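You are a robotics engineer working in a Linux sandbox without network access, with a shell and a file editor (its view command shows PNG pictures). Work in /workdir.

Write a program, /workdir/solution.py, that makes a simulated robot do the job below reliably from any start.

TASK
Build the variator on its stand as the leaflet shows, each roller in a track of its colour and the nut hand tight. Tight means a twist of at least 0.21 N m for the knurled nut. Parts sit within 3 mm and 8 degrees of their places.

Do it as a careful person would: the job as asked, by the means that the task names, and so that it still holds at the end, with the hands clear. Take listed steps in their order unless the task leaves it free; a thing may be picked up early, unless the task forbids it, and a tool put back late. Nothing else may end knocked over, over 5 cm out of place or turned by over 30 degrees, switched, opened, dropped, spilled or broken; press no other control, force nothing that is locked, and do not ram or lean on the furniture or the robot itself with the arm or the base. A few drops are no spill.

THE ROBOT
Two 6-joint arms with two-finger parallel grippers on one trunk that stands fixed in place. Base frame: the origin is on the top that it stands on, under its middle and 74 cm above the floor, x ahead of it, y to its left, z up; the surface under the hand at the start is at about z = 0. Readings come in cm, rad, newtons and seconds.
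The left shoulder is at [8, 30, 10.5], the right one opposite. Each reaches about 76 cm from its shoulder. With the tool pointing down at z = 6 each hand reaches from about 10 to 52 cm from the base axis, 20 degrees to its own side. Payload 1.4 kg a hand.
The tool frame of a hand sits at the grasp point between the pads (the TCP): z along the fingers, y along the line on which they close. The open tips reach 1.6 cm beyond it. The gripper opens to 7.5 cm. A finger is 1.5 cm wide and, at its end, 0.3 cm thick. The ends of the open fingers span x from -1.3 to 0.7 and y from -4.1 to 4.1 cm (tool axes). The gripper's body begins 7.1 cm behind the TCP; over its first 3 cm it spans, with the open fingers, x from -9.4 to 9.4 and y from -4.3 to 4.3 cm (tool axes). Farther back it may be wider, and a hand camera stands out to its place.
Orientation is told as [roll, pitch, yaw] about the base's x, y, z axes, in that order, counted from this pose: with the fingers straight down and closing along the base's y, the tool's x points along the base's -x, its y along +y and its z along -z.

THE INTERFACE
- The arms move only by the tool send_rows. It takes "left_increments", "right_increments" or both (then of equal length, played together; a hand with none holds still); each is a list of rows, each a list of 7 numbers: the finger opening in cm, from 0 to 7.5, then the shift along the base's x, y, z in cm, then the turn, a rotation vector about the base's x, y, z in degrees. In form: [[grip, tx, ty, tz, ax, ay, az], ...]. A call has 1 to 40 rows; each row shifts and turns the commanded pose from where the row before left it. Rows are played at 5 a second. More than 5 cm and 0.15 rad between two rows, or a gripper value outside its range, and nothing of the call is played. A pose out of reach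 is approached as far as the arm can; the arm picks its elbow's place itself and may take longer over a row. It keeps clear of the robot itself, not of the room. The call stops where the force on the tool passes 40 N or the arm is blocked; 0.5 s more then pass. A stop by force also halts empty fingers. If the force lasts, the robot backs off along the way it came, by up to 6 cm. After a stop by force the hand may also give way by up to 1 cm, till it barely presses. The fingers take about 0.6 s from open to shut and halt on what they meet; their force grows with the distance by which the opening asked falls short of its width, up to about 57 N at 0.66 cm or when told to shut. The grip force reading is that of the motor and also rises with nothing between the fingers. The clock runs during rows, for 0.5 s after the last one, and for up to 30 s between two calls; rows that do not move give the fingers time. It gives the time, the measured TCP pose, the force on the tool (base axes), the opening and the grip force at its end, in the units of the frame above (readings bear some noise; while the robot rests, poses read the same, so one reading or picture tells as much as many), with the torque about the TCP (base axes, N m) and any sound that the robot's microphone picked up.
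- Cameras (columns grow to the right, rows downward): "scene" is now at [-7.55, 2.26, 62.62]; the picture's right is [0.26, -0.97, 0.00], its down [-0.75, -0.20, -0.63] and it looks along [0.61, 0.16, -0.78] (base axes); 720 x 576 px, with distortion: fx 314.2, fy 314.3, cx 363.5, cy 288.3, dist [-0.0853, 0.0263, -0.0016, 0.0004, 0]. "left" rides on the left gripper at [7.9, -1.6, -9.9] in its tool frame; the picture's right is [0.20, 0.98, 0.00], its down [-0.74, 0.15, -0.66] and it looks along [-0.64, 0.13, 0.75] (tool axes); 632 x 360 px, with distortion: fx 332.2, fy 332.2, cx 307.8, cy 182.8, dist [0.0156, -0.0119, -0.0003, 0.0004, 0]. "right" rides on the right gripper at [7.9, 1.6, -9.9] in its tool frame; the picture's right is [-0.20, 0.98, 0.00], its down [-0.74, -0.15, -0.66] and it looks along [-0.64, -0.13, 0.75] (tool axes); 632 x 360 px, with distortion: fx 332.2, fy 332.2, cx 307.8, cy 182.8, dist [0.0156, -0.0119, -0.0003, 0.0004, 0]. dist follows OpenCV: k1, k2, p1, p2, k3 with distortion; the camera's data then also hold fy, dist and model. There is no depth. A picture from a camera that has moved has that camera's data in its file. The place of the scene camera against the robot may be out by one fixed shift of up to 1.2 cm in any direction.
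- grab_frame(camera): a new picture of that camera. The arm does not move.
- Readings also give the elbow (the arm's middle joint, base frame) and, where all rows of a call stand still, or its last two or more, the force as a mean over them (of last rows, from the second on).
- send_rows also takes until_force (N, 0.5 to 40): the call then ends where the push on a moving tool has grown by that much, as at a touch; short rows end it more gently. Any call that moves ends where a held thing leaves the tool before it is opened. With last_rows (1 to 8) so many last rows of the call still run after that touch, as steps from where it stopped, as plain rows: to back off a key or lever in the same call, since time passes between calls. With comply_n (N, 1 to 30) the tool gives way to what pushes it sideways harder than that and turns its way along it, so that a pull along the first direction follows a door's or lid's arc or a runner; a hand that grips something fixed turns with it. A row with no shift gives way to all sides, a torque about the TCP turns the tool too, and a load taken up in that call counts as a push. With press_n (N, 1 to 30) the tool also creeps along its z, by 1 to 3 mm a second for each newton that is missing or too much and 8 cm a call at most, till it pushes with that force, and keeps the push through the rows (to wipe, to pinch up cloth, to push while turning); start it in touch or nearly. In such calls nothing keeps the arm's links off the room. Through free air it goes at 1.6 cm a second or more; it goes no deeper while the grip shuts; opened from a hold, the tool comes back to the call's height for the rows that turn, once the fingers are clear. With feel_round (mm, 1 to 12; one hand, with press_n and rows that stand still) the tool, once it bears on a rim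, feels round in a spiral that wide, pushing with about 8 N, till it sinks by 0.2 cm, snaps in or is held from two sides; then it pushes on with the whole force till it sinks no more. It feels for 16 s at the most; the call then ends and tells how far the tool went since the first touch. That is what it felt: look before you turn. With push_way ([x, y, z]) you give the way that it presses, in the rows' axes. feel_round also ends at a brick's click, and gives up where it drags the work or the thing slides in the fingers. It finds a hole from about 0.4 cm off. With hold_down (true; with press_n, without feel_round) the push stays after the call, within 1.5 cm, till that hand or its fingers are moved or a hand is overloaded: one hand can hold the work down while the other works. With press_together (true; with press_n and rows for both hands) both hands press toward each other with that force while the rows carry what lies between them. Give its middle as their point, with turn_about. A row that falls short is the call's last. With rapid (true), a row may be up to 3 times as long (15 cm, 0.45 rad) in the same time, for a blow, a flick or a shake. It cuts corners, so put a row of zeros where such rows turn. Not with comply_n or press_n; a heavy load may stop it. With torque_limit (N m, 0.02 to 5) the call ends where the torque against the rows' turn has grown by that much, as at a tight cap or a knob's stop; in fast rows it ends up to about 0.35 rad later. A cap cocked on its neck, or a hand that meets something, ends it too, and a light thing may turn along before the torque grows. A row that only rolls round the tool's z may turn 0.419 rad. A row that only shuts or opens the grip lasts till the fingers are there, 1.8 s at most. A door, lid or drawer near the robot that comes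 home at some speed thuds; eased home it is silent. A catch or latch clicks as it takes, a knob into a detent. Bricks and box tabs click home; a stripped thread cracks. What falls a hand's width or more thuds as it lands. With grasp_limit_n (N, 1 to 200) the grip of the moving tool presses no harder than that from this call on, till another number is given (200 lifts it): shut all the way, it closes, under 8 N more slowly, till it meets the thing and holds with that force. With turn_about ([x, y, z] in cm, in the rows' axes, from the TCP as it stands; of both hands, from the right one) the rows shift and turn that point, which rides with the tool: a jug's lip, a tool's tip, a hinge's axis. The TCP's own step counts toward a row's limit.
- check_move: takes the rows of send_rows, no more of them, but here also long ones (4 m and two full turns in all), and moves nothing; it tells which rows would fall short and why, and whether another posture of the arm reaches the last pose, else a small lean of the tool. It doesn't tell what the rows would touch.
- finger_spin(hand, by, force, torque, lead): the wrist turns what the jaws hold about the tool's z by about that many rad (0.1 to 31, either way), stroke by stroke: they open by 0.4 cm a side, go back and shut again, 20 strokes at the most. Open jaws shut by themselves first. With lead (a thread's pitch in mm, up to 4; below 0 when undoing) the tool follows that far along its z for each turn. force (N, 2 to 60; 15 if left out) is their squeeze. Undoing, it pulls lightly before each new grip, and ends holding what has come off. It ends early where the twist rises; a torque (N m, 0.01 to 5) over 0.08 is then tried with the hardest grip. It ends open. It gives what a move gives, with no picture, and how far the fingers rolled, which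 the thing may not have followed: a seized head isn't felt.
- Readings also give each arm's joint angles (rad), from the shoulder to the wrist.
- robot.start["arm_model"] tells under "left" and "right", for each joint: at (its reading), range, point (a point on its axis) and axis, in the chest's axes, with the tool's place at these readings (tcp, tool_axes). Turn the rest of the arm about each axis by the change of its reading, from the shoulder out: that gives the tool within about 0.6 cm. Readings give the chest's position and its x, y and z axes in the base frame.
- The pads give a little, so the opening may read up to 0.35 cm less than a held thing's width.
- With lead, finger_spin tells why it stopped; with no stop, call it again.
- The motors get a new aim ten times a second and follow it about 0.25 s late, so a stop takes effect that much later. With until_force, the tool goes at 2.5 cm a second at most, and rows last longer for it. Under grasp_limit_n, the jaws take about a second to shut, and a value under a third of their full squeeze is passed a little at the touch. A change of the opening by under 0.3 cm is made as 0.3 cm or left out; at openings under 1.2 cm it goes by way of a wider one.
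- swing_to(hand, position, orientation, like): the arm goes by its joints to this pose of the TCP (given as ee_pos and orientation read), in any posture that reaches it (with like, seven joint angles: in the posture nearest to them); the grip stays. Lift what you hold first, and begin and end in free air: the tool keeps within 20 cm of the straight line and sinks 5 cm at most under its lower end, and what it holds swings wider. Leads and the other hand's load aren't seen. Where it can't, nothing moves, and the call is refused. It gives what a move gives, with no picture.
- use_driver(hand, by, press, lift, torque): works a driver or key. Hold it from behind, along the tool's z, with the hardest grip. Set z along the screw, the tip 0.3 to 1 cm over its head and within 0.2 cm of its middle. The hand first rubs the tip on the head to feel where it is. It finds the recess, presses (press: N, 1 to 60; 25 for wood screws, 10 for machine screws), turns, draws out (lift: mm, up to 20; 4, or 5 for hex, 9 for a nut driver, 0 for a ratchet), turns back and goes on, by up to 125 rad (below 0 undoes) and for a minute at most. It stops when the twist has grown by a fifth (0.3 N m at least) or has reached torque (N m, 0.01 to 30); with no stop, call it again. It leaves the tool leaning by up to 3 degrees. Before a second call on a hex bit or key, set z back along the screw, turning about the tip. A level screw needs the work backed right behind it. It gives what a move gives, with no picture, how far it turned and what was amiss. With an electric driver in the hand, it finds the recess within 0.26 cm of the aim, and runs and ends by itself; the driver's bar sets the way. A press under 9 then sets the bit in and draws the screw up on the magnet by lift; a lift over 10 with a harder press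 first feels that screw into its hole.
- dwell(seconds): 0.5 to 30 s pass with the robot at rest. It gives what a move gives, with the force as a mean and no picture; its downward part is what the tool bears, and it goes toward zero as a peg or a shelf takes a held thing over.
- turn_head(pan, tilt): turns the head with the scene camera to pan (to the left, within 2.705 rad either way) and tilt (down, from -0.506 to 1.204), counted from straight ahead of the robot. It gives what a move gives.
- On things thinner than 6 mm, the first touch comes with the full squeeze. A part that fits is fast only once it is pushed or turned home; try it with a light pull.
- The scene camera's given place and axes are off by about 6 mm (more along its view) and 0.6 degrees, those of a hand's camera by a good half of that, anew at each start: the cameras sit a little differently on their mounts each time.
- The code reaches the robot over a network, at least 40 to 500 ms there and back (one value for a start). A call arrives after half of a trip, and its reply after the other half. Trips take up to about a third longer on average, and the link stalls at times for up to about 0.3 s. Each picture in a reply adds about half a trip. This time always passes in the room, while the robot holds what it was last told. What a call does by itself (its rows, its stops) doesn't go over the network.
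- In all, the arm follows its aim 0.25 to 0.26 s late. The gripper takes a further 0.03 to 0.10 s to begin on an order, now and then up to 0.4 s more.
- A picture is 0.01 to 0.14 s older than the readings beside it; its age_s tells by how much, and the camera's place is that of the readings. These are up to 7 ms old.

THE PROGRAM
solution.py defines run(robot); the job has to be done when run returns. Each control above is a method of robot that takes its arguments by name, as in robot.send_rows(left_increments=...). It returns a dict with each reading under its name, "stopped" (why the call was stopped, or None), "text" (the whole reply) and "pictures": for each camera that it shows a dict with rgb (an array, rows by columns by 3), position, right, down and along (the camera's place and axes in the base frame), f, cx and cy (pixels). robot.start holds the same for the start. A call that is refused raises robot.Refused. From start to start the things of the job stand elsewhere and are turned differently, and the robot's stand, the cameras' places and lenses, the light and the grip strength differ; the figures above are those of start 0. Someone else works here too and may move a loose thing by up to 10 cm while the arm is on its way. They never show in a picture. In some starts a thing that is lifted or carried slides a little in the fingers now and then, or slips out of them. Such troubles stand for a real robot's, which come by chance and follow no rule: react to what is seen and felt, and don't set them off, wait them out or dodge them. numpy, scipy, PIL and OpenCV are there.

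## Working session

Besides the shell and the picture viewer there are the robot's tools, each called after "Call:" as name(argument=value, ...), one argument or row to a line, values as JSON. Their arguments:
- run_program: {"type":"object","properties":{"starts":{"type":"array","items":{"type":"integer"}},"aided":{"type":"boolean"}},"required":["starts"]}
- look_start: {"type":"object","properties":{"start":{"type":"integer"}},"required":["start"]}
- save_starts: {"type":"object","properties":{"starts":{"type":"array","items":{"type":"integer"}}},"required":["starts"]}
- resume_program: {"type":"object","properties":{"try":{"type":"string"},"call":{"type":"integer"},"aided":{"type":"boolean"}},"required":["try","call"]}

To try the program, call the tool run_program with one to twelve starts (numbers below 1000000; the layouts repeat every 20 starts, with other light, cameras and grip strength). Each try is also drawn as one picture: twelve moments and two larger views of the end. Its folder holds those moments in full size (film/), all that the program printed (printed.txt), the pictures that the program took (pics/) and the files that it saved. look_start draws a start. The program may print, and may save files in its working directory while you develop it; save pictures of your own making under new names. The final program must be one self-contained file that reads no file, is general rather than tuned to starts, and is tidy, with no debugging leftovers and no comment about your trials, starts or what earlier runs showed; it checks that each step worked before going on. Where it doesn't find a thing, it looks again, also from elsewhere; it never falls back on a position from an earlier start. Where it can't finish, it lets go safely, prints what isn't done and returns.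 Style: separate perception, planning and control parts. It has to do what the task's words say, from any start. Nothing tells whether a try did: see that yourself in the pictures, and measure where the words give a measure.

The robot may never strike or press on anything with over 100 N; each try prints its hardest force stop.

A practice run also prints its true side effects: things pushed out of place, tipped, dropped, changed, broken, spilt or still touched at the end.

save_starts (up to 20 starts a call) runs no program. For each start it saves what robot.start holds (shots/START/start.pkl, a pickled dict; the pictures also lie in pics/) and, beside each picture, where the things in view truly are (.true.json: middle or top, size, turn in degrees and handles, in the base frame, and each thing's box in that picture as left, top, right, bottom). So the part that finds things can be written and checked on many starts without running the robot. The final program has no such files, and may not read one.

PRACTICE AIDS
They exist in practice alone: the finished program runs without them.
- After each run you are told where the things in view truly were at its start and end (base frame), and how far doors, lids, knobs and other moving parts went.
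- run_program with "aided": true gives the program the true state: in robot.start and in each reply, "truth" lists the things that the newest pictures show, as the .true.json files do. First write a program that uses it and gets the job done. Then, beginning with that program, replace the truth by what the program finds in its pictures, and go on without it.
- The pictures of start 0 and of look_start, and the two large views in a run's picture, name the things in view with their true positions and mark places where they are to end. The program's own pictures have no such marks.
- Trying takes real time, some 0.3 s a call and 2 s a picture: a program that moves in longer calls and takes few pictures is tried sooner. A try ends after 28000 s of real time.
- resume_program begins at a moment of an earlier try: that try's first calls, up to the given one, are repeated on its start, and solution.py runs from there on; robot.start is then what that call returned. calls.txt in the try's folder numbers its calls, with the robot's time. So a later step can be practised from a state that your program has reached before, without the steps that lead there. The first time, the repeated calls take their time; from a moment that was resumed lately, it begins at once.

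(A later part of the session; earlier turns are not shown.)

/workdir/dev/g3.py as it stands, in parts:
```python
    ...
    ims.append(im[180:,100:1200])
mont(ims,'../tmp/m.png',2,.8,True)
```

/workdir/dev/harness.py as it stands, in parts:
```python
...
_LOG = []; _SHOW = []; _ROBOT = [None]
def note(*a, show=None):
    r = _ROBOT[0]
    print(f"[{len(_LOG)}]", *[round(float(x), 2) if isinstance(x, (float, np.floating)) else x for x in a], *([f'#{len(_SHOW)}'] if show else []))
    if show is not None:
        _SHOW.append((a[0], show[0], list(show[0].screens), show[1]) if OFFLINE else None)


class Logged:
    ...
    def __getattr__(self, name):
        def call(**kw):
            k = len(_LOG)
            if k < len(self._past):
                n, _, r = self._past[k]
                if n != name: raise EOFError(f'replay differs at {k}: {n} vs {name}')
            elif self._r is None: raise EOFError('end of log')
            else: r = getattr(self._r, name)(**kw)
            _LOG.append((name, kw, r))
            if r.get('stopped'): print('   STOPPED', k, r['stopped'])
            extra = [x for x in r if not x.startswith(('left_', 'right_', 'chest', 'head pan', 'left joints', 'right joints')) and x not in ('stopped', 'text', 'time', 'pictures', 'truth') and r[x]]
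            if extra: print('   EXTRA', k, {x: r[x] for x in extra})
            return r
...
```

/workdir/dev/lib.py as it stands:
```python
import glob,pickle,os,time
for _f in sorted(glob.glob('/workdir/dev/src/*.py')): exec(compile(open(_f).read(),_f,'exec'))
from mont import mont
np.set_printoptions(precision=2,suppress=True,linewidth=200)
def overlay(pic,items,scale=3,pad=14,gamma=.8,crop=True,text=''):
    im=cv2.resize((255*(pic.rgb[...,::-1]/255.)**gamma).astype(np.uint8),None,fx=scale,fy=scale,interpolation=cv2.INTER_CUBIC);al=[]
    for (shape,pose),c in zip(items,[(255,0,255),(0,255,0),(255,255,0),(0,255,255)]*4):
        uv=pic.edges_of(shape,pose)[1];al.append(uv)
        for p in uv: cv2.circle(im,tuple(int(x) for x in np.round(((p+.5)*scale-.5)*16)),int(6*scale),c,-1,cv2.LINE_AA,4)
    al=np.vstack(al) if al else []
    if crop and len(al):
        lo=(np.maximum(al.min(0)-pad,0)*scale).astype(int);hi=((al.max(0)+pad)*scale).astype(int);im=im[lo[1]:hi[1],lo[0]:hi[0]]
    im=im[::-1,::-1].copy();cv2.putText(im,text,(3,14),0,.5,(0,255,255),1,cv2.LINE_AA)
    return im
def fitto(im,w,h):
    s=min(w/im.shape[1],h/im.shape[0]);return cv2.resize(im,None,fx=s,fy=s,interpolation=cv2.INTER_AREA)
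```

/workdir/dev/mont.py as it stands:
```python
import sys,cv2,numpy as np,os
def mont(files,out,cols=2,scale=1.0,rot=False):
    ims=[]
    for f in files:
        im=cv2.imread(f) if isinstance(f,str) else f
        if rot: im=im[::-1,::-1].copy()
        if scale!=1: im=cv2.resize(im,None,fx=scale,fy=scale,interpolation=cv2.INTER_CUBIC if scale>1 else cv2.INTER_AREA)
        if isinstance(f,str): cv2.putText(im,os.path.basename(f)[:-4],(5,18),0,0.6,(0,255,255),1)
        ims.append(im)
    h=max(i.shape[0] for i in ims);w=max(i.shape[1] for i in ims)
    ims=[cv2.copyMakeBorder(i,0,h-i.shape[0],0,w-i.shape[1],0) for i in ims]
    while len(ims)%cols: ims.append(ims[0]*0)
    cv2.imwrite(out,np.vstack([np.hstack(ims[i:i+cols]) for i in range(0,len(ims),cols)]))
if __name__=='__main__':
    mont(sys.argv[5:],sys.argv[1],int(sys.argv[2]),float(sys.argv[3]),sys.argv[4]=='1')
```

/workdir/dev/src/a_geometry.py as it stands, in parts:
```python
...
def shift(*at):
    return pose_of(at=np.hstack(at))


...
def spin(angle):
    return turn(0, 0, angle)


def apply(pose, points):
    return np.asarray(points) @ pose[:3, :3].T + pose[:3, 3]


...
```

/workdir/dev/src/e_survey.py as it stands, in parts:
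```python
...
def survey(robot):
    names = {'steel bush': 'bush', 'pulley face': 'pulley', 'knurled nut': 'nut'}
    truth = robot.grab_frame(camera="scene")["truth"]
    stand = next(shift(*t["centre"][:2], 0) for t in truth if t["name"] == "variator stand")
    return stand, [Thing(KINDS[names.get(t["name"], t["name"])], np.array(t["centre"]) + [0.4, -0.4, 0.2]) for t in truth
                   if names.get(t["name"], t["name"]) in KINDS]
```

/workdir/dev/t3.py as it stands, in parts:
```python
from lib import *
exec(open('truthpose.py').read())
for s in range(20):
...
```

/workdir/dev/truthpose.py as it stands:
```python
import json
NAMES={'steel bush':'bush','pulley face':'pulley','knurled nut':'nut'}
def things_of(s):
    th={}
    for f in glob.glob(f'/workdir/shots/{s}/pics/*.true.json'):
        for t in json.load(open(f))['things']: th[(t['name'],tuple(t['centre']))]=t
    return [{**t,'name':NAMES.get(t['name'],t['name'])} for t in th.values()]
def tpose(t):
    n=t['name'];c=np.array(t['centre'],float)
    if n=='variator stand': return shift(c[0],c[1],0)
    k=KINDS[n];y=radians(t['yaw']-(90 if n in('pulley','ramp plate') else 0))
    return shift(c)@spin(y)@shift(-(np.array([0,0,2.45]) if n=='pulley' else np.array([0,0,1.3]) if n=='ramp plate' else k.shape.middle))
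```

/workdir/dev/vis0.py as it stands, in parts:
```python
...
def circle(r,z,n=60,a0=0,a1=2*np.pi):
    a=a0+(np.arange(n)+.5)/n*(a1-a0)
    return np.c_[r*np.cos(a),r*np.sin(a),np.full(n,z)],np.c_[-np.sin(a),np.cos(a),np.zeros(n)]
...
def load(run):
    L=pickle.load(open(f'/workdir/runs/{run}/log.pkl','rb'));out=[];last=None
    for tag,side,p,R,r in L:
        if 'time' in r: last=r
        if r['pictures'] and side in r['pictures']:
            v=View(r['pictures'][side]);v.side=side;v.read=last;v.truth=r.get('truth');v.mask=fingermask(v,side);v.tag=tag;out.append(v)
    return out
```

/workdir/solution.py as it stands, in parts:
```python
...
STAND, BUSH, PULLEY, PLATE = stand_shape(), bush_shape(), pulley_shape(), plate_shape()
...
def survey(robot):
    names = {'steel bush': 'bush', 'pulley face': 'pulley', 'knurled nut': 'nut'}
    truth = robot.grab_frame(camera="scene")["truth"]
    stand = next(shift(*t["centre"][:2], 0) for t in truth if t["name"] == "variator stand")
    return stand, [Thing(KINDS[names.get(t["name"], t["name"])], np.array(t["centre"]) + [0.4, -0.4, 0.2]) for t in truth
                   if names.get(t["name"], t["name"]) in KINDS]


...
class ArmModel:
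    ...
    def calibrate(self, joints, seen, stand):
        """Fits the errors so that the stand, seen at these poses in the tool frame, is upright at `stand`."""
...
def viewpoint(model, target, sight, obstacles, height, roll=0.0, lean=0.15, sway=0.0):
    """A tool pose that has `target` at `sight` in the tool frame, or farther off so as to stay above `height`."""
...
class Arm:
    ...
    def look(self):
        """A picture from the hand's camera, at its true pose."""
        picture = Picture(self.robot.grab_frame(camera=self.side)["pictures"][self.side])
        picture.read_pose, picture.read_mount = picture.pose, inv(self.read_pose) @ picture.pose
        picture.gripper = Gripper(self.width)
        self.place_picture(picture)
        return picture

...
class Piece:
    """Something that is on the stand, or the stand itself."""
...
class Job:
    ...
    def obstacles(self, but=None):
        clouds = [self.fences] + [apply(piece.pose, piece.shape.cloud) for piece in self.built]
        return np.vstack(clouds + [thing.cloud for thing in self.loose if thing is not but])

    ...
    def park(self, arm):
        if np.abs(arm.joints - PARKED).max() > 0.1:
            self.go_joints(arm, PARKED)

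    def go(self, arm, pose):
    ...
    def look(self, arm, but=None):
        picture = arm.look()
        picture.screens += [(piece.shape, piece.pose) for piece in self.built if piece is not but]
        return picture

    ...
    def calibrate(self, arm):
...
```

View /workdir/start0/pics/000_scene.png

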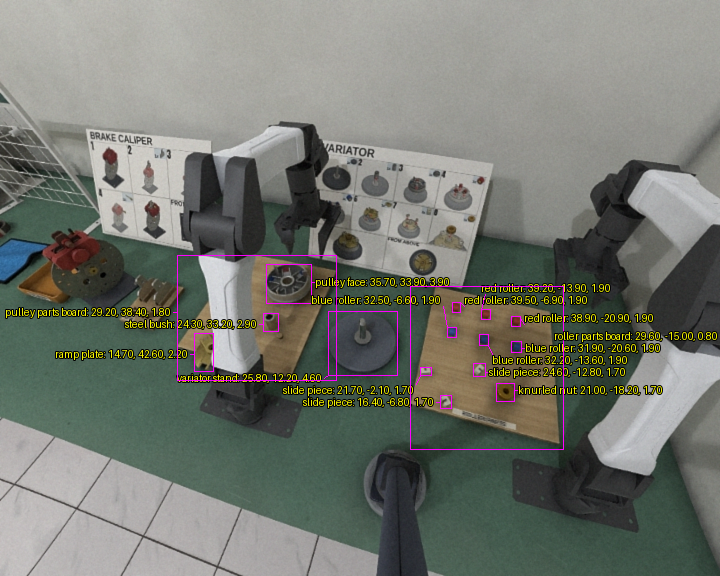

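```bash
cat /workdir/runs/006_start13/printed.txt | cut -c1-220
```

```text
   EXTRA 3 {'taken': ''}
   EXTRA 5 {'taken': ''}
[6] stand right 0.61 [ 0.   -1.04 -0.17 -0.03  0.03  0.  ] #0
   EXTRA 7 {'taken': ''}
[8] stand right 0.59 [-0.11 -0.19  0.06 -0.01  0.01 -0.  ] #1
   EXTRA 9 {'taken': ''}
[10] stand right 0.58 [ 0.04 -0.16 -0.02 -0.    0.    0.  ] #2
   EXTRA 11 {'taken': ''}
[12] stand right 0.58 [ 0.02  0.05 -0.05 -0.   -0.    0.  ] #3
   EXTRA 13 {'taken': ''}
[14] stand right 0.57 [ 0.07  0.02  0.06  0.    0.   -0.  ] #4
   EXTRA 15 {'taken': ''}
[16] stand right 0.62 [ 0.   -0.01  0.    0.01  0.   -0.  ] #5
   EXTRA 17 {'taken': ''}
[18] stand right 0.59 [-0.04  0.04  0.02  0.    0.    0.  ] #6
[18] calibrated 1.24 [ 0.31 -0.33  0.03 -2.66  0.22  2.04 -0.    0.25 -0.01  0.65  0.56  0.  ] [-0.99 -0.38 -0.07] [-0.37 -0.44] [0.02 0.03 0.02 0.02 0.06 0.03]
   EXTRA 20 {'taken': ''}
[21] stand left 0.59 [-0.24  0.03  0.24 -0.    0.03  0.  ] #7
   EXTRA 22 {'taken': ''}
[23] stand left 0.6 [-0.1  -0.08  0.   -0.02 -0.   -0.  ] #8
   EXTRA 24 {'taken': ''}
[25] stand left 0.57 [-0.02 -0.05  0.02  0.   -0.   -0.  ] #9
   EXTRA 26 {'taken': ''}
[27] stand left 0.58 [ 0.12  0.06 -0.08  0.    0.01 -0.  ] #10
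   EXTRA 28 {'taken': ''}
[29] stand left 0.59 [ 0.02  0.04 -0.11 -0.   -0.01 -0.  ] #11
   EXTRA 30 {'taken': ''}
[31] stand left 0.63 [ 0.05  0.11 -0.    0.    0.    0.  ] #12
   EXTRA 32 {'taken': ''}
[33] stand left 0.58 [ 0.06  0.01  0.03 -0.    0.   -0.  ] #13
[33] calibrated 1.11 [ 0.14  0.1   0.6  -1.71  1.    2.68  0.    0.1   0.03  0.66  0.53 -0.  ] [-0.42  0.23  0.08] [ 0.51 -0.75] [0.04 0.04 0.02 0.04 0.05 0.02]
   EXTRA 34 {'taken': ''}
[35] examine bush 0.54 [23.5 16.9  3.1] [23.22 17.27  0.47] 0.98 #14
[35] plan bush left 0.69 lean 15.0 [[ 0.61 -0.22  2.34  0.8   1.56  0.05]
 [ 0.92  0.46  1.46  0.97  1.51 -0.16]]
   EXTRA 36 {'taken': ''}
[37]   again 0.61 [ 0.06  0.05  0.1   0.12  0.3  -0.  ] #15
[39]   at grip [-0.02 -0.03  0.05  0.15  0.28 -0.24]
[40]   shut 2.3 58.4 [ 0.01 -0.03 -0.03  0.25  0.22 -0.44]
[41]   lifted 2.3 None
   EXTRA 42 {'taken': ''}
[43]   held 0.57 [ 0.01  0.   -0.19  0.41 -0.34 -0.21]
[43]   resight 0.58 [-0.03 -0.11  0.   -0.16 -0.15 -0.  ]
[43]   off [-0.25  0.17  7.15 -0.28  0.54  0.2 ] #16
   EXTRA 45 {'taken': ''}
[46]   held 0.6 [-0.03  0.01  0.05  0.1   0.09 -0.05]
[46]   resight 0.59 [ 0.01 -0.   -0.01 -0.09  0.01 -0.01]
[46]   off [-0.05 -0.07  6.53  0.06  0.29 -0.02] #17
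[50]   settled [-0.08 -0.01  6.48  0.24  0.18 -0.05]
[51]   engaged [-0.02 -0.01  5.33 -0.09 -0.05  0.08] [1.1, -0.6, 0.1]
[52]   down [ 0.12 -0.12  2.24 -1.89 -1.77  0.12] [0.2, -0.2, 12.0] 
   EXTRA 55 {'taken': ''}
[56] placed bush 0.4 [ 0.05 -0.05 -0.06  0.46  0.19  0.  ] #18
   EXTRA 57 {'taken': ''}
[58] examine pulley 0.71 [42.5 17.1  4.1] [42.17 17.67  1.33] 0.57 #19
[58] plan pulley left 0.82 lean 22.0 [[ 0.35  0.28  1.8   0.71  1.69  0.31]
 [ 0.9   0.35  1.63  0.8   1.41 -0.37]]
   EXTRA 59 {'taken': ''}
[60]   again 0.68 [-0.02 -0.02  0.03  0.19  0.06  0.03] #20
[64]   at grip [-0.04 -0.07  0.04 -0.09  0.05 -0.03]
[65]   shut 3.35 58.1 [-0.02 -0.08 -0.06  0.23 -0.13 -0.02]
[66]   lifted 3.35 None
   EXTRA 67 {'taken': ''}
[68]   held 0.6 [-0.04  0.    0.01  0.05 -0.11  0.02]
[68]   resight 0.32 [-0.06 -0.03  0.05 -0.01 -0.01  0.  ]
[68]   off [-0.12  0.35  6.69  0.52  0.6   0.01] #21
   EXTRA 73 {'taken': ''}
[74]   held 0.61 [ 0.    0.    0.   -0.04 -0.   -0.02]
[74]   resight 0.42 [ 0.14  0.05 -0.02 -0.04 -0.   -0.  ]
[74]   off [-0.28  0.03  4.36  0.11  0.09 -0.16] #22
[78]   settled [ 0.1  -0.02  4.24 -0.17 -0.03 -0.03]
[79]   engaged [-0.03  0.02  3.19 -0.18 -0.03 -0.08] [2.2, -1.5, -2.5]
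[80]   down [-0.07 -0.01 -0.09 -0.   -0.03 -0.06] [0.5, -0.2, 0.8] 
   EXTRA 83 {'taken': ''}
[84] placed pulley 0.69 [-0.07  0.06 -0.09  0.08  0.1  -0.13] #23
   EXTRA 86 {'taken': ''}
[87] examine red roller 0.64 [ 45.9 -19.4   2.1] [ 45.7  -18.94   1.78] 0.29 #24
[87] plan red roller right 1.5 lean 15.0 [[ 0.27  0.53  1.49  0.91  1.62  0.2 ]
 [ 0.85  0.41  1.53  1.01  1.43 -0.53]]
   EXTRA 88 {'taken': ''}
[89]   again 0.69 [-0.01 -0.02  0.06 -1.    0.   -1.73] #25
[91]   at grip [-0.01 -0.06  0.04 -0.    0.1  -0.35]
[92]   shut 1.36 57.8 [-0.03 -0.07  0.01 -0.11  0.38 -0.67]
[93]   lifted 1.36 None
   EXTRA 94 {'taken': ''}
[95]   held 0.3 [-0.02  0.   -0.01 -0.19  0.04 -0.43]
[95]   resight 0.68 [-0.    0.15 -0.04  0.18  0.03  0.7 ]
[95]   off [-0.02 -0.2   2.19 -0.12  0.13 -0.27] #26
   EXTRA 100 {'taken': ''}
[101]   held 0.32 [-0.63  0.03  0.86  0.02  0.05  0.71]
[101]   resight 0.68 [ 0.09 -0.05  0.04  0.03 -0.03 -0.1 ]
[101]   off [ 0.08  0.76  0.66 -0.    0.17 -1.06] #27
[105]   settled [ 0.08 -0.    1.66  0.13 -0.23 -0.06]
[106]   engaged [ 0.22  0.2   0.86  0.65 -0.59 -0.12] [0.9, 0.4, 0.8]
   EXTRA 109 {'taken': ''}
[110]   held 0.31 [-0.06  0.01 -0.02 -0.1  -0.03 -0.1 ]
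[110]   resight 0.69 [ 0.03 -0.08 -0.06 -0.1   0.05 -0.08]
[110]   off [0.01 0.14 1.63 0.18 0.07 0.3 ] #28
[114]   settled [ 0.04  0.13  1.57  0.53 -0.42  0.1 ]
[115]   engaged [ 0.07  0.17  1.06  0.48 -0.41  0.1 ] [-0.1, 1.4, 4.7]
   EXTRA 120 {'taken': ''}
[121]   held 0.34 [ 0.01  0.01  0.01 -0.07 -0.01  0.02]
[121]   resight 0.68 [ 0.07 -0.12  0.03 -0.16 -0.13 -0.02]
[121]   off [-0.01  0.14  1.63  0.54  0.22 -0.27] #29
[125]   settled [-0.01  0.07  1.59  0.22 -0.09 -0.11]
[126]   engaged [ 0.08  0.16  1.05  0.67 -0.45  0.18] [0.5, 2.9, 5.2]
   EXTRA 131 {'taken': ''}
[132]   held 0.35 [-0.01 -0.02 -0.01  0.2   0.06  0.12]
[132]   resight 0.68 [-0.05 -0.08 -0.02 -0.2  -0.03 -0.09]
[132]   off [ 0.1   0.14  1.61  0.13 -0.14  0.01] #30
[136]   settled [ 0.06  0.06  1.6   0.14 -0.19  0.04]
[137]   engaged [ 0.08  0.15  1.04  0.49 -0.53  0.1 ] [1.7, 3.0, 5.4]
[138]   down [ 0.2   0.33  0.88  1.25 -1.15  0.1 ] [0.6, 3.6, 7.3] 
   EXTRA 141 {'taken': ''}
[142] placed red roller 0.49 [-0.41 -0.32 -0.03 -0.63 -3.18 -0.07] #31
   EXTRA 143 {'taken': ''}
[144] examine red roller 0.7 [ 45.9 -26.4   2.1] [ 45.8  -26.12   1.77] 1.83 #32
[144] plan red roller right 1.51 lean 15.0 [[0.08 0.48 1.57 0.88 1.54 0.03]
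 [0.86 0.23 1.78 0.96 1.7  0.49]]
   EXTRA 145 {'taken': ''}
[146]   again 0.71 [ 0.02  0.    0.02 -2.12 -0.01 -1.46] #33
[149]   at grip [ 0.07  0.08  0.11 -0.06 -0.11 -0.12]
[150]   shut 1.36 57.7 [ 0.07  0.08  0.01 -0.34 -0.18  0.03]
[151]   lifted 1.36 None
   EXTRA 152 {'taken': ''}
[153]   held 0.49 [-0.06 -0.01 -0.03 -0.13 -0.    0.07]
[153]   resight 0.62 [-0.07  0.21  0.03  0.35 -0.01  0.36]
[153]   off [ 0.02 -0.13  2.44  0.34 -0.3  -0.66] #34
   EXTRA 158 {'taken': ''}
[159]   held 0.48 [-0.    0.01 -0.03 -0.23 -0.01 -0.25]
[159]   resight 0.62 [ 0.09 -0.06  0.01  0.14  0.03 -0.16]
[159]   off [-0.08  0.02  1.74 -0.08  0.24  0.25] #35
[161]   settled [-0.02 -0.    1.59  0.05  0.07  0.04]
[162]   engaged [-0.05  0.1   0.53  0.   -0.06 -0.05] [1.5, 0.5, 0.0]
[163]   down [-0.09  0.06  0.18 -0.   -0.06  0.06] [1.0, 0.9, 6.0] 
   EXTRA 166 {'taken': ''}
[167] placed red roller 0.67 [-0.35  0.04  0.33 -1.45 -0.48 -1.02] #36
   EXTRA 168 {'taken': ''}
[169] examine red roller 0.6 [ 45.9 -33.4   2.1] [ 45.18 -33.09   2.58] 3.33 #37
[169] plan red roller right 2.11 lean 8.0 [[-0.05  0.57  1.4   1.08  1.62 -0.05]
 [ 0.69  0.41  1.54  1.22  1.7   1.38]]
   EXTRA 170 {'taken': ''}
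[171]   again 0.52 [-0.15  0.19  0.07 -0.24  0.   -1.56] #38
[173]   at grip [-0.08  0.03 -0.14  0.2   0.03  0.02]
[174]   shut 1.36 58.2 [-0.04 -0.   -0.17 -0.2  -0.08  0.03]
[175]   lifted 1.36 None
   EXTRA 176 {'taken': ''}
[177]   held 0.38 [-0.57 -0.01  0.66  0.15  0.01  0.04]
[177]   resight 0.66 [-0.18 -0.06 -0.06 -0.08  0.04  0.02]
[177]   off [ 0.72 -0.31  1.82  0.07 -0.02 -0.21] #39
   EXTRA 179 {'taken': ''}
[180]   held 0.32 [-0.03 -0.    0.02  0.06  0.   -0.03]
[180]   resight 0.67 [-0.06  0.07  0.01  0.07  0.13  0.08]
[180]   off [ 0.03 -0.08  1.54  0.08 -0.25  0.16] #40
[184]   settled [ 0.05  0.04  1.51  0.02 -0.04  0.27]
[185]   engaged [-0.11  0.02  0.37 -0.14  0.2  -0.22] [-1.0, 0.2, 0.8]
[186]   down [-0.07 -0.01  0.33 -0.05  0.05 -0.2 ] [2.9, 0.7, 7.3] 
   EXTRA 189 {'taken': ''}
[190] placed red roller 0.69 [ 0.35 -0.29  0.01 -1.2   1.08 -1.73] #41
   EXTRA 191 {'taken': ''}
[192] examine blue roller 0.72 [ 38.9 -19.4   2.1] [ 38.79 -18.96   1.66] 3.44 #42
[192] plan blue roller right 1.43 lean 15.0 [[0.29 0.28 1.86 0.79 1.57 0.23]
 [0.79 0.41 1.54 1.   1.67 0.42]]
   EXTRA 193 {'taken': ''}
[194]   again 0.72 [ 0.01 -0.17  0.06 -2.74 -0.04 -0.86] #43
[196]   at grip [ 0.02  0.05  0.22  0.25 -0.05 -0.01]
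[197]   shut 1.36 58.0 [-0.    0.07  0.1  -0.01 -0.29  0.03]
[198]   lifted 1.36 None
   EXTRA 199 {'taken': ''}
[200]   held 0.28 [ 0.01 -0.01 -0.01 -0.06  0.02 -0.4 ]
[200]   resight 0.6 [ 0.1   0.08  0.03 -0.03 -0.1  -0.04]
[200]   off [-0.17 -0.09  2.2  -0.12  0.3   0.15] #44
   EXTRA 205 {'taken': ''}
[206]   held 0.38 [-0.04  0.    0.05  0.32 -0.07  0.4 ]
[206]   resight 0.61 [ 0.05 -0.06 -0.01 -0.02 -0.07 -0.13]
[206]   off [-0.02  0.2   1.5   0.07  0.05 -0.08] #45
[210]   settled [ 0.06 -0.02  1.47 -0.14  0.17 -0.33]
[211]   engaged [ 0.07 -0.01  0.47  0.07 -0.12  0.09] [0.7, -0.2, 0.8]
[212]   down [ 0.09  0.03  0.1   0.28 -0.34  0.12] [1.6, 1.8, 5.3] 
   EXTRA 215 {'taken': ''}
[216] placed blue roller 0.59 [ 0.32  0.1   0.02 -2.5  -0.85  0.5 ] #46
   EXTRA 217 {'taken': ''}
[218] examine blue roller 0.74 [ 38.9 -26.4   2.1] [ 38.76 -26.06   1.75] 1.52 #47
[218] plan blue roller right 1.55 lean 15.0 [[ 0.1   0.23  1.92  0.78  1.55  0.05]
 [ 0.77  0.23  1.78  0.96  1.41 -0.62]]
   EXTRA 219 {'taken': ''}
[220]   again 0.72 [ 0.08 -0.11  0.02 -1.93 -0.   -1.86] #48
[224]   at grip [-0.03 -0.08  0.05 -0.17 -0.07 -0.67]
[225]   shut 1.36 57.5 [ 0.06 -0.07  0.01 -0.22 -0.41 -0.58]
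[226]   lifted 1.36 None
   EXTRA 227 {'taken': ''}
[228]   held 0.48 [-0.03 -0.03  0.04 -0.1   0.01 -0.1 ]
[228]   resight 0.61 [-0.08  0.17 -0.02  0.11  0.06  0.15]
[228]   off [-0.03 -0.    2.41  0.29  0.06  0.21] #49
   EXTRA 229 {'taken': ''}
[230]   held 0.52 [-0.02 -0.01 -0.02 -0.09  0.01 -0.19]
[230]   resight 0.61 [ 0.03 -0.05 -0.01 -0.21 -0.01  0.08]
[230]   off [ 0.03  0.04  1.55  0.18 -0.02  0.31] #50
[234]   settled [-0.07  0.05  1.53  0.23 -0.23  0.23]
[235]   engaged [-0.01  0.05  0.46 -0.04 -0.08  0.25] [1.0, 0.7, -0.1]
[236]   down [ 0.02  0.05  0.12 -0.01 -0.3   0.19] [1.6, 1.0, 6.5] 
   EXTRA 239 {'taken': ''}
[240] placed blue roller 0.59 [-0.03 -0.05  0.34 -0.06 -0.26 -3.47] #51
   EXTRA 241 {'taken': ''}
[242] examine blue roller 0.56 [ 38.9 -33.4   2.1] [ 38.95 -33.32   1.59] 5.56 #52
[242] plan blue roller right 2.19 lean 8.0 [[-0.04  0.35  1.78  0.93  1.66 -0.06]
 [ 0.95  0.4   1.55  1.22  1.42 -1.51]]
   EXTRA 243 {'taken': ''}
[244]   again 0.62 [ 0.04  0.06  0.03 -0.49  0.   -2.07] #53
[246]   at grip [ 0.11 -0.06  0.05 -0.09 -0.24 -0.15]
[247]   shut 1.36 58.2 [ 0.08 -0.09  0.05 -0.21 -0.23 -0.17]
[248]   lifted 1.36 None
   EXTRA 249 {'taken': ''}
[250]   held 0.39 [ 0.   -0.04 -0.1  -0.24  0.06 -0.52]
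[250]   resight 0.6 [-0.08 -0.01  0.01  0.08  0.09 -0.54]
[250]   off [ 0.13 -0.01  2.36 -0.17  0.03  1.26] #54
   EXTRA 254 {'taken': ''}
[255]   held 0.3 [ 0.03 -0.01  0.02  0.06 -0.03 -0.02]
[255]   resight 0.59 [-0.04  0.05  0.02  0.04  0.07  0.15]
[255]   off [ 0.06 -0.01  1.53  0.03 -0.14 -0.  ] #55
[256]   settled [ 0.   -0.01  1.57 -0.04 -0.14 -0.48]
[257]   engaged [0.01 0.04 0.54 0.1  0.2  0.47] [-0.4, 0.3, 0.6]
[258]   down [-0.05  0.06  0.13  0.28 -0.02  0.42] [0.5, 0.3, 5.4] 
   EXTRA 261 {'taken': ''}
[262] placed blue roller 0.7 [-0.27  0.2   0.06  2.34 -2.06  0.04] #56
   EXTRA 264 {'taken': ''}
[265] examine ramp plate 0.69 [32.2 33.4  2.4] [31.58 33.93  1.07] 0.95 #57
[265] plan ramp plate left 0.76 lean 15.0 [[-0.14 -0.06  2.2   0.77  1.56 -0.06]
 [ 0.92  0.45  1.39  1.07  1.45 -0.36]]
   EXTRA 266 {'taken': ''}
[267]   again 0.67 [ 0.02  0.08 -0.05 -0.03 -0.02  0.15] #58
[271]   at grip [-0.05 -0.03  0.04  0.01 -0.04 -0.27]
[272]   shut 2.65 58.4 [-0.06 -0.05 -0.03 -0.11 -0.05 -0.01]
[273]   lifted 2.65 None
   EXTRA 274 {'taken': ''}
[275]   held 0.65 [-0.03 -0.04 -0.02  0.22 -0.16  0.32]
[275]   resight 0.6 [ 0.04 -0.27  0.04 -0.11  0.09 -0.85]
[275]   off [-0.15  0.34  2.94  0.21  0.22  0.29] #59
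   EXTRA 276 {'taken': ''}
[277]   held 0.64 [ 0.01 -0.   -0.01 -0.01  0.08 -0.04]
[277]   resight 0.6 [ 0.01  0.    0.01 -0.07  0.03 -0.09]
[277]   off [-0.08  0.01  2.44  0.12  0.01  0.18] #60
[281]   settled [-0.02  0.01  2.28  0.14  0.06 -0.12]
[282]   engaged [-0.08  0.01  1.45 -0.22 -0.15 -0.1 ] [0.4, -0.7, -1.5]
[283]   down [ 0.02  0.15  0.43 -0.57 -0.81  0.16] [-2.2, 0.7, 2.2] 
   EXTRA 286 {'taken': ''}
[287] placed ramp plate 0.67 [ 0.04  0.29  0.4   4.77 -2.96  0.56] #61
   EXTRA 289 {'taken': ''}
[290] examine slide piece 0.61 [ 25.  -30.5   1.9] [ 24.67 -30.22   0.94] 0.68 #62
[290] plan slide piece right 1.51 lean 8.0 [[ 0.04 -0.21  2.37  0.92  1.47 -0.68]
 [ 0.68  0.4   1.45  1.16  1.63  0.86]]
   EXTRA 291 {'taken': ''}
[292]   again 0.58 [ 0.   -0.01  0.09  0.06 -0.37 -0.98] #63
[294]   at grip [ 0.09 -0.    0.09  0.19 -0.23  0.1 ]
[295]   shut 1.76 57.5 [ 0.05  0.01  0.04  0.19 -0.23  0.1 ]
[296]   lifted 1.76 None
   EXTRA 297 {'taken': ''}
[298]   held 0.55 [0.04 0.01 0.05 0.05 2.29 0.14]
[298]   resight 0.6 [ 0.04 -0.09 -0.04 -0.16 -0.03  0.73]
[298]   off [ 0.07 -0.02  2.36  0.85  2.22 -0.43] #64
   EXTRA 303 {'taken': ''}
[304]   held 0.48 [-0.01  0.    0.02 -0.04  0.    0.16]
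[304]   resight 0.61 [ 0.09 -0.06 -0.02  0.04  0.01 -0.1 ]
[304]   off [-0.14 -0.01  1.63 -0.07  0.4  -0.29] #65
[308]   settled [-0.07  0.06  1.56 -0.02 -0.03  0.23]
[309]   engaged [-0.07 -0.04  0.51 -0.1   0.1  -0.24] [0.7, 0.1, 0.2]
[310]   down [-0.02 -0.03 -0.27 -0.01 -0.03 -0.22] [-0.3, 1.2, 2.7] 
   EXTRA 313 {'taken': ''}
[314] placed slide piece 0.61 [-0.2   0.01  0.03 -0.73  0.78 -1.12] #66
   EXTRA 315 {'taken': ''}
[316] examine slide piece 0.6 [ 26.3 -19.1   1.9] [ 26.07 -18.63   0.73] 3.06 #67
[316] plan slide piece left 1.23 lean 22.0 [[ 1.19  0.93  0.83  1.05  1.66  0.16]
 [ 0.91  0.23  1.67  0.93  1.5  -0.38]]
   EXTRA 318 {'taken': ''}
[319]   again 0.6 [-0.1  -0.23  0.2  -1.08  1.18 -1.47] #68
[321]   at grip [-0.01 -0.06  0.23 -0.25 -0.11  0.22]
[322]   shut 1.79 57.8 [-0.04 -0.03  0.12 -0.5  -0.13  0.18]
[323]   lifted 1.79 None
   EXTRA 324 {'taken': ''}
[325]   held 0.6 [ 0.02 -0.01 -0.08  0.39  0.43 -0.43]
[325]   resight 0.62 [-0.15  0.29  0.16  0.08  0.19 -0.68]
[325]   off [-0.07 -0.22  2.09  0.41  0.49  0.88] #69
   EXTRA 328 {'taken': ''}
[329]   held 0.59 [ 0.01 -0.01 -0.03  0.23 -0.24 -0.18]
[329]   resight 0.63 [-0.1   0.02  0.    0.06  0.09  0.04]
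[329]   off [ 0.06 -0.02  1.66 -0.38  0.15 -0.02] #70
[333]   settled [ 0.25 -0.17  1.74 -0.48 -0.37 -0.1 ]
[334]   engaged [-0.17  0.13  0.53 -0.03  0.18 -0.19] [1.1, -1.0, 2.4]
[335]   down [-0.14  0.14  0.45 -0.61 -0.35 -0.07] [0.4, -0.4, 5.2] 
   EXTRA 338 {'taken': ''}
[339] placed slide piece 0.3 [-0.57  0.14  0.27 -1.92  0.79  3.93] #71
   EXTRA 341 {'taken': ''}
[342] examine slide piece 0.64 [ 31.  -14.8   1.9] [ 30.56 -14.44   1.03] 1.1 #72
[342] plan slide piece right 1.36 lean 8.0 [[ 0.51  0.18  1.98  0.95  1.69  1.  ]
 [ 0.81  0.17  1.76  1.03  1.53 -0.05]]
   EXTRA 343 {'taken': ''}
[344]   again 0.64 [ 0.03 -0.02 -0.05 -0.43  0.08 -0.22] #73
[346]   at grip [-0.01  0.09  0.07  0.05 -0.15  0.07]
[347]   shut 1.76 57.8 [ 0.02  0.02  0.01  0.14 -0.21  0.08]
[348]   lifted 1.76 None
   EXTRA 349 {'taken': ''}
[350]   held 0.53 [0.   0.   0.08 0.07 1.43 0.18]
[350]   resight 0.62 [ 0.07 -0.27 -0.09  0.21  0.15  0.36]
[350]   off [-0.01  0.27  2.2  -1.26  1.13 -0.65] #74
   EXTRA 352 {'taken': ''}
[353]   held 0.55 [ 0.03  0.01 -0.01  0.    0.76  0.08]
[353]   resight 0.62 [ 0.08 -0.07 -0.04  0.18  0.09 -0.18]
[353]   off [-0.12  0.04  1.72 -0.93  0.52  0.21] #75
[357]   settled [-0.03  0.    1.8  -0.08 -0.02 -0.03]
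[358]   engaged [ 0.06  0.02  0.45  0.06 -0.13 -0.14] [0.0, 0.0, 2.1]
[359]   down [ 0.05  0.1  -0.11  0.23 -0.27 -0.08] [0.7, 0.7, 4.8] 
   EXTRA 362 {'taken': ''}
[363] placed slide piece 0.6 [-0.04 -0.01  0.09 -0.25 -1.43 -0.62] #76
real 880 cpu 51 calls 363
```

```bash
cd /workdir/dev; cat > p1.py <<'E'
from lib import *
exec(open('truthpose.py').read())
import collections
ims=[]
col={'bush':(128,128,128),'pulley':(60,60,60),'ramp plate':(0,180,220),'red roller':(0,0,255),'blue roller':(255,0,0),'slide piece':(255,0,255),'nut':(0,80,140),'variator stand':(120,60,0)}
S=3.6
for s in range(20):
    im=np.full((int(65*S),int(110*S),3),255,np.uint8)
    P=lambda x,y:(int((60-y)*S),int((60-x)*S))
    for t in things_of(s):
        c=t['centre']
        if 'board' in t['name']:
            pts=apply(shift(c)@spin(radians(t['yaw'])),np.array([(a*t['size'][0]/2,b*t['size'][1]/2,0) for a,b in((1,1),(1,-1),(-1,-1),(-1,1))]))
            cv2.polylines(im,[np.array([P(*p[:2]) for p in pts])],True,(0,120,0))
        elif t['name'] in col: cv2.circle(im,P(*c[:2]),int(max(t['size'][:2])/2*S),col[t['name']],-1 if t['size'][0]<4 else 1)
        else: print(s,t['name'],c,t['size'])
    for y in(30,-30): cv2.circle(im,P(6,y),int(4*S),(0,0,0),1)
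    cv2.putText(im,str(s),(3,14),0,.5,(0,0,0));cv2.rectangle(im,(0,0),(im.shape[1]-1,im.shape[0]-1),(0,0,0));ims.append(im)
mont(ims,'../tmp/m.png',4)
E
python p1.py; python -c "
import pickle
st=pickle.load(open('/workdir/shots/0/start.pkl','rb'));print(st.keys());print(st['arm_model']['right']['range'])"
```

```text
5 variator leaflet [57.4, 17.4, 13.3] [42.0, 19.3, 26.5]
11 new brake pad [25.0, 48.5, 4.4] [0.9, 6.0, 6.3]
16 pad holder [22.5, 46.0, 1.4] [10.0, 13.0, 2.7]
18 new brake pad [30.0, 58.5, 4.4] [0.9, 6.0, 6.3]
dict_keys(['stopped', 'text', 'time', 'left_ee_pos', 'left_orientation', 'left_ft_force', 'left_torque', 'left_grip_width', 'left_finger_force', 'left_joint angles', 'left_elbow', 'right_ee_pos', 'right_orientation', 'right_ft_force', 'right_torque', 'right_grip_width', 'right_finger_force', 'right_joint angles', 'right_elbow', 'chest position', 'chest axes', 'head pan, tilt', 'pictures', 'arm_model'])
[[-2.58309, 3.01942], [-1.53589, 2.05949], [0.0, 0.0], [0.03491, 3.05433], [-1.53589, 1.53589], [0.03491, 3.10669], [-2.05949, 2.05949]]
```

View /workdir/tmp/m.png

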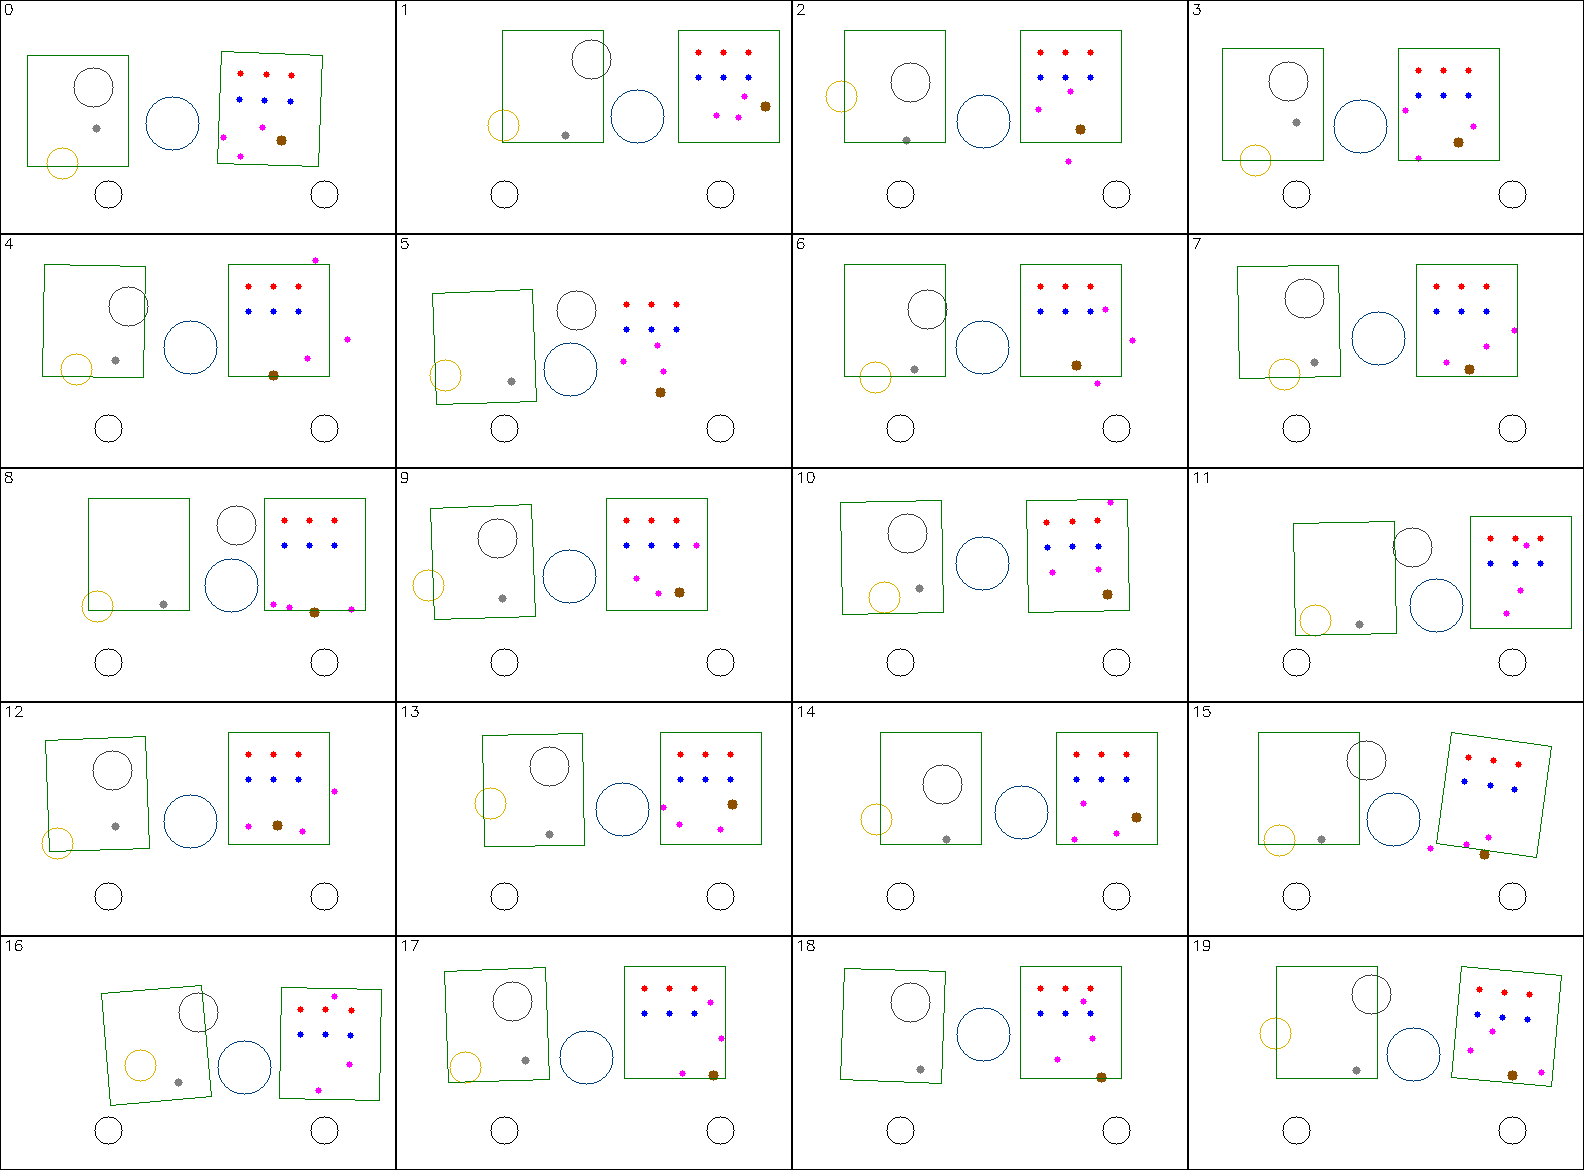

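```bash
cd /workdir/dev; cat > p2.py <<'E'
from lib import *
L=pickle.load(open('../runs/006_start13/log.pkl','rb'))
ims=[]
for k in (34,86,88,152,158,166,289,362):
    for j in (k,k-1,k+1):
        r=L[j][2]
        if L[j][0]=='grab_frame': break
    (c,p),=r['pictures'].items()
    im=p['rgb'][...,::-1].copy();cv2.putText(im,f'{j} {c}',(3,14),0,.5,(0,255,255));ims.append(im)
mont(ims,'../tmp/m.png',2)
print(L[0]['pictures']['scene'].keys(), L[5][2].keys(), L[5][2]['text'])
E
python p2.py
```

```text
dict_keys(['position', 'right', 'down', 'along', 'f', 'cx', 'cy', 'fy', 'dist', 'model', 'age_s', 'rgb']) dict_keys(['stopped', 'text', 'taken', 'truth', 'pictures']) taken
```

View /workdir/tmp/m.png

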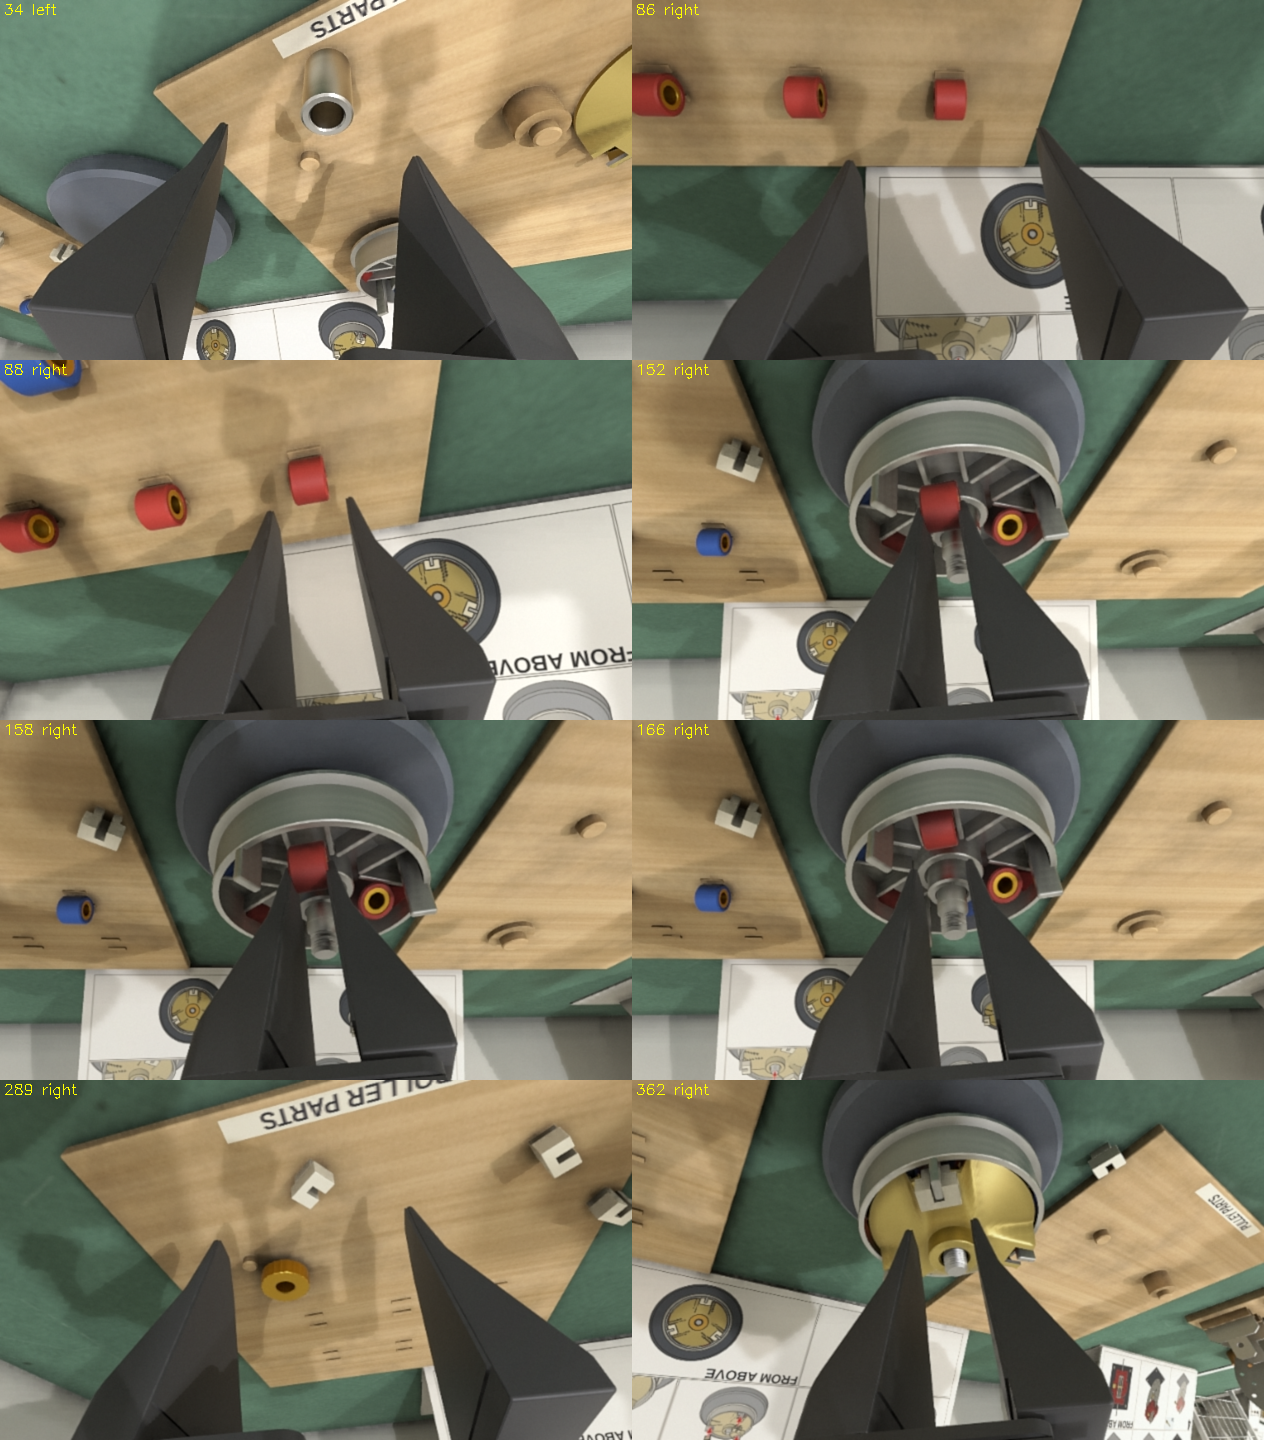

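```bash
cd /workdir/dev; cat > build.py <<'E'
import glob,sys,re,os
src=''.join(open(f).read() for f in sorted(glob.glob('/workdir/dev/src/*.py')))
if sys.argv[1:]==['final']:
    src=''.join(l for l in src.splitlines(True) if not l.rstrip().endswith('# DEBUG'))
else:
    res=(sys.argv[1],int(sys.argv[2])) if len(sys.argv)>2 else None
    if os.environ.get('EXTRA'): src+='\n\n'+open('/workdir/dev/'+os.environ['EXTRA']).read()
    src+=open('/workdir/dev/harness.py').read()+f'\nRESUME = {res!r}\n'
open('/workdir/solution.py','w').write(src);compile(src,'solution.py','exec');print(len(src.splitlines()),'lines')
E
sed -i "s/'pictures', 'truth') and/'pictures', 'truth', 'taken') and/" harness.py
cat > x_survey.py <<'E'
def _collect(self):
    out={'scene':[],'hand':[],'truth':[]}
    for arm in self.arms.values(): self.park(arm)
    stand, self.loose = survey(self.robot)
    for pan,tilt in((0,1.1),(-0.45,1.0),(0.45,1.0)):
        r=self.robot.turn_head(pan=pan,tilt=tilt)
        r=self.robot.grab_frame(camera='scene');out['scene'].append(r['pictures']['scene']);out['truth']+=r['truth']
    self.built.append(Piece(STAND,stand))
    for side in ("right","left"):
        arm=self.arms[side];self.calibrate(arm)
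        for a in (55,20,-15):
            a=radians(a)*(1 if side=='right' else -1)
            target=arm.model.base+27*np.array([np.cos(a),np.sin(a),0])
            pose=viewpoint(arm.model,target,(-6,0,17),self.obstacles(),11,0,0.0)
            note(side,a,None if pose is None else (pose[:3,3],np.degrees(np.arccos(-pose[2,2]))))
            if pose is None: continue
            self.go(arm,pose);p=self.look(arm);d=_LOG[-1][2];out['truth']+=d['truth']
            out['hand'].append((d['pictures'][side],p.pose,p.tool))
    pickle.dump(out,open('survey.pkl','wb'))
Job.run=_collect
E
EXTRA=x_survey.py python build.py
```

```text
1236 lines
```

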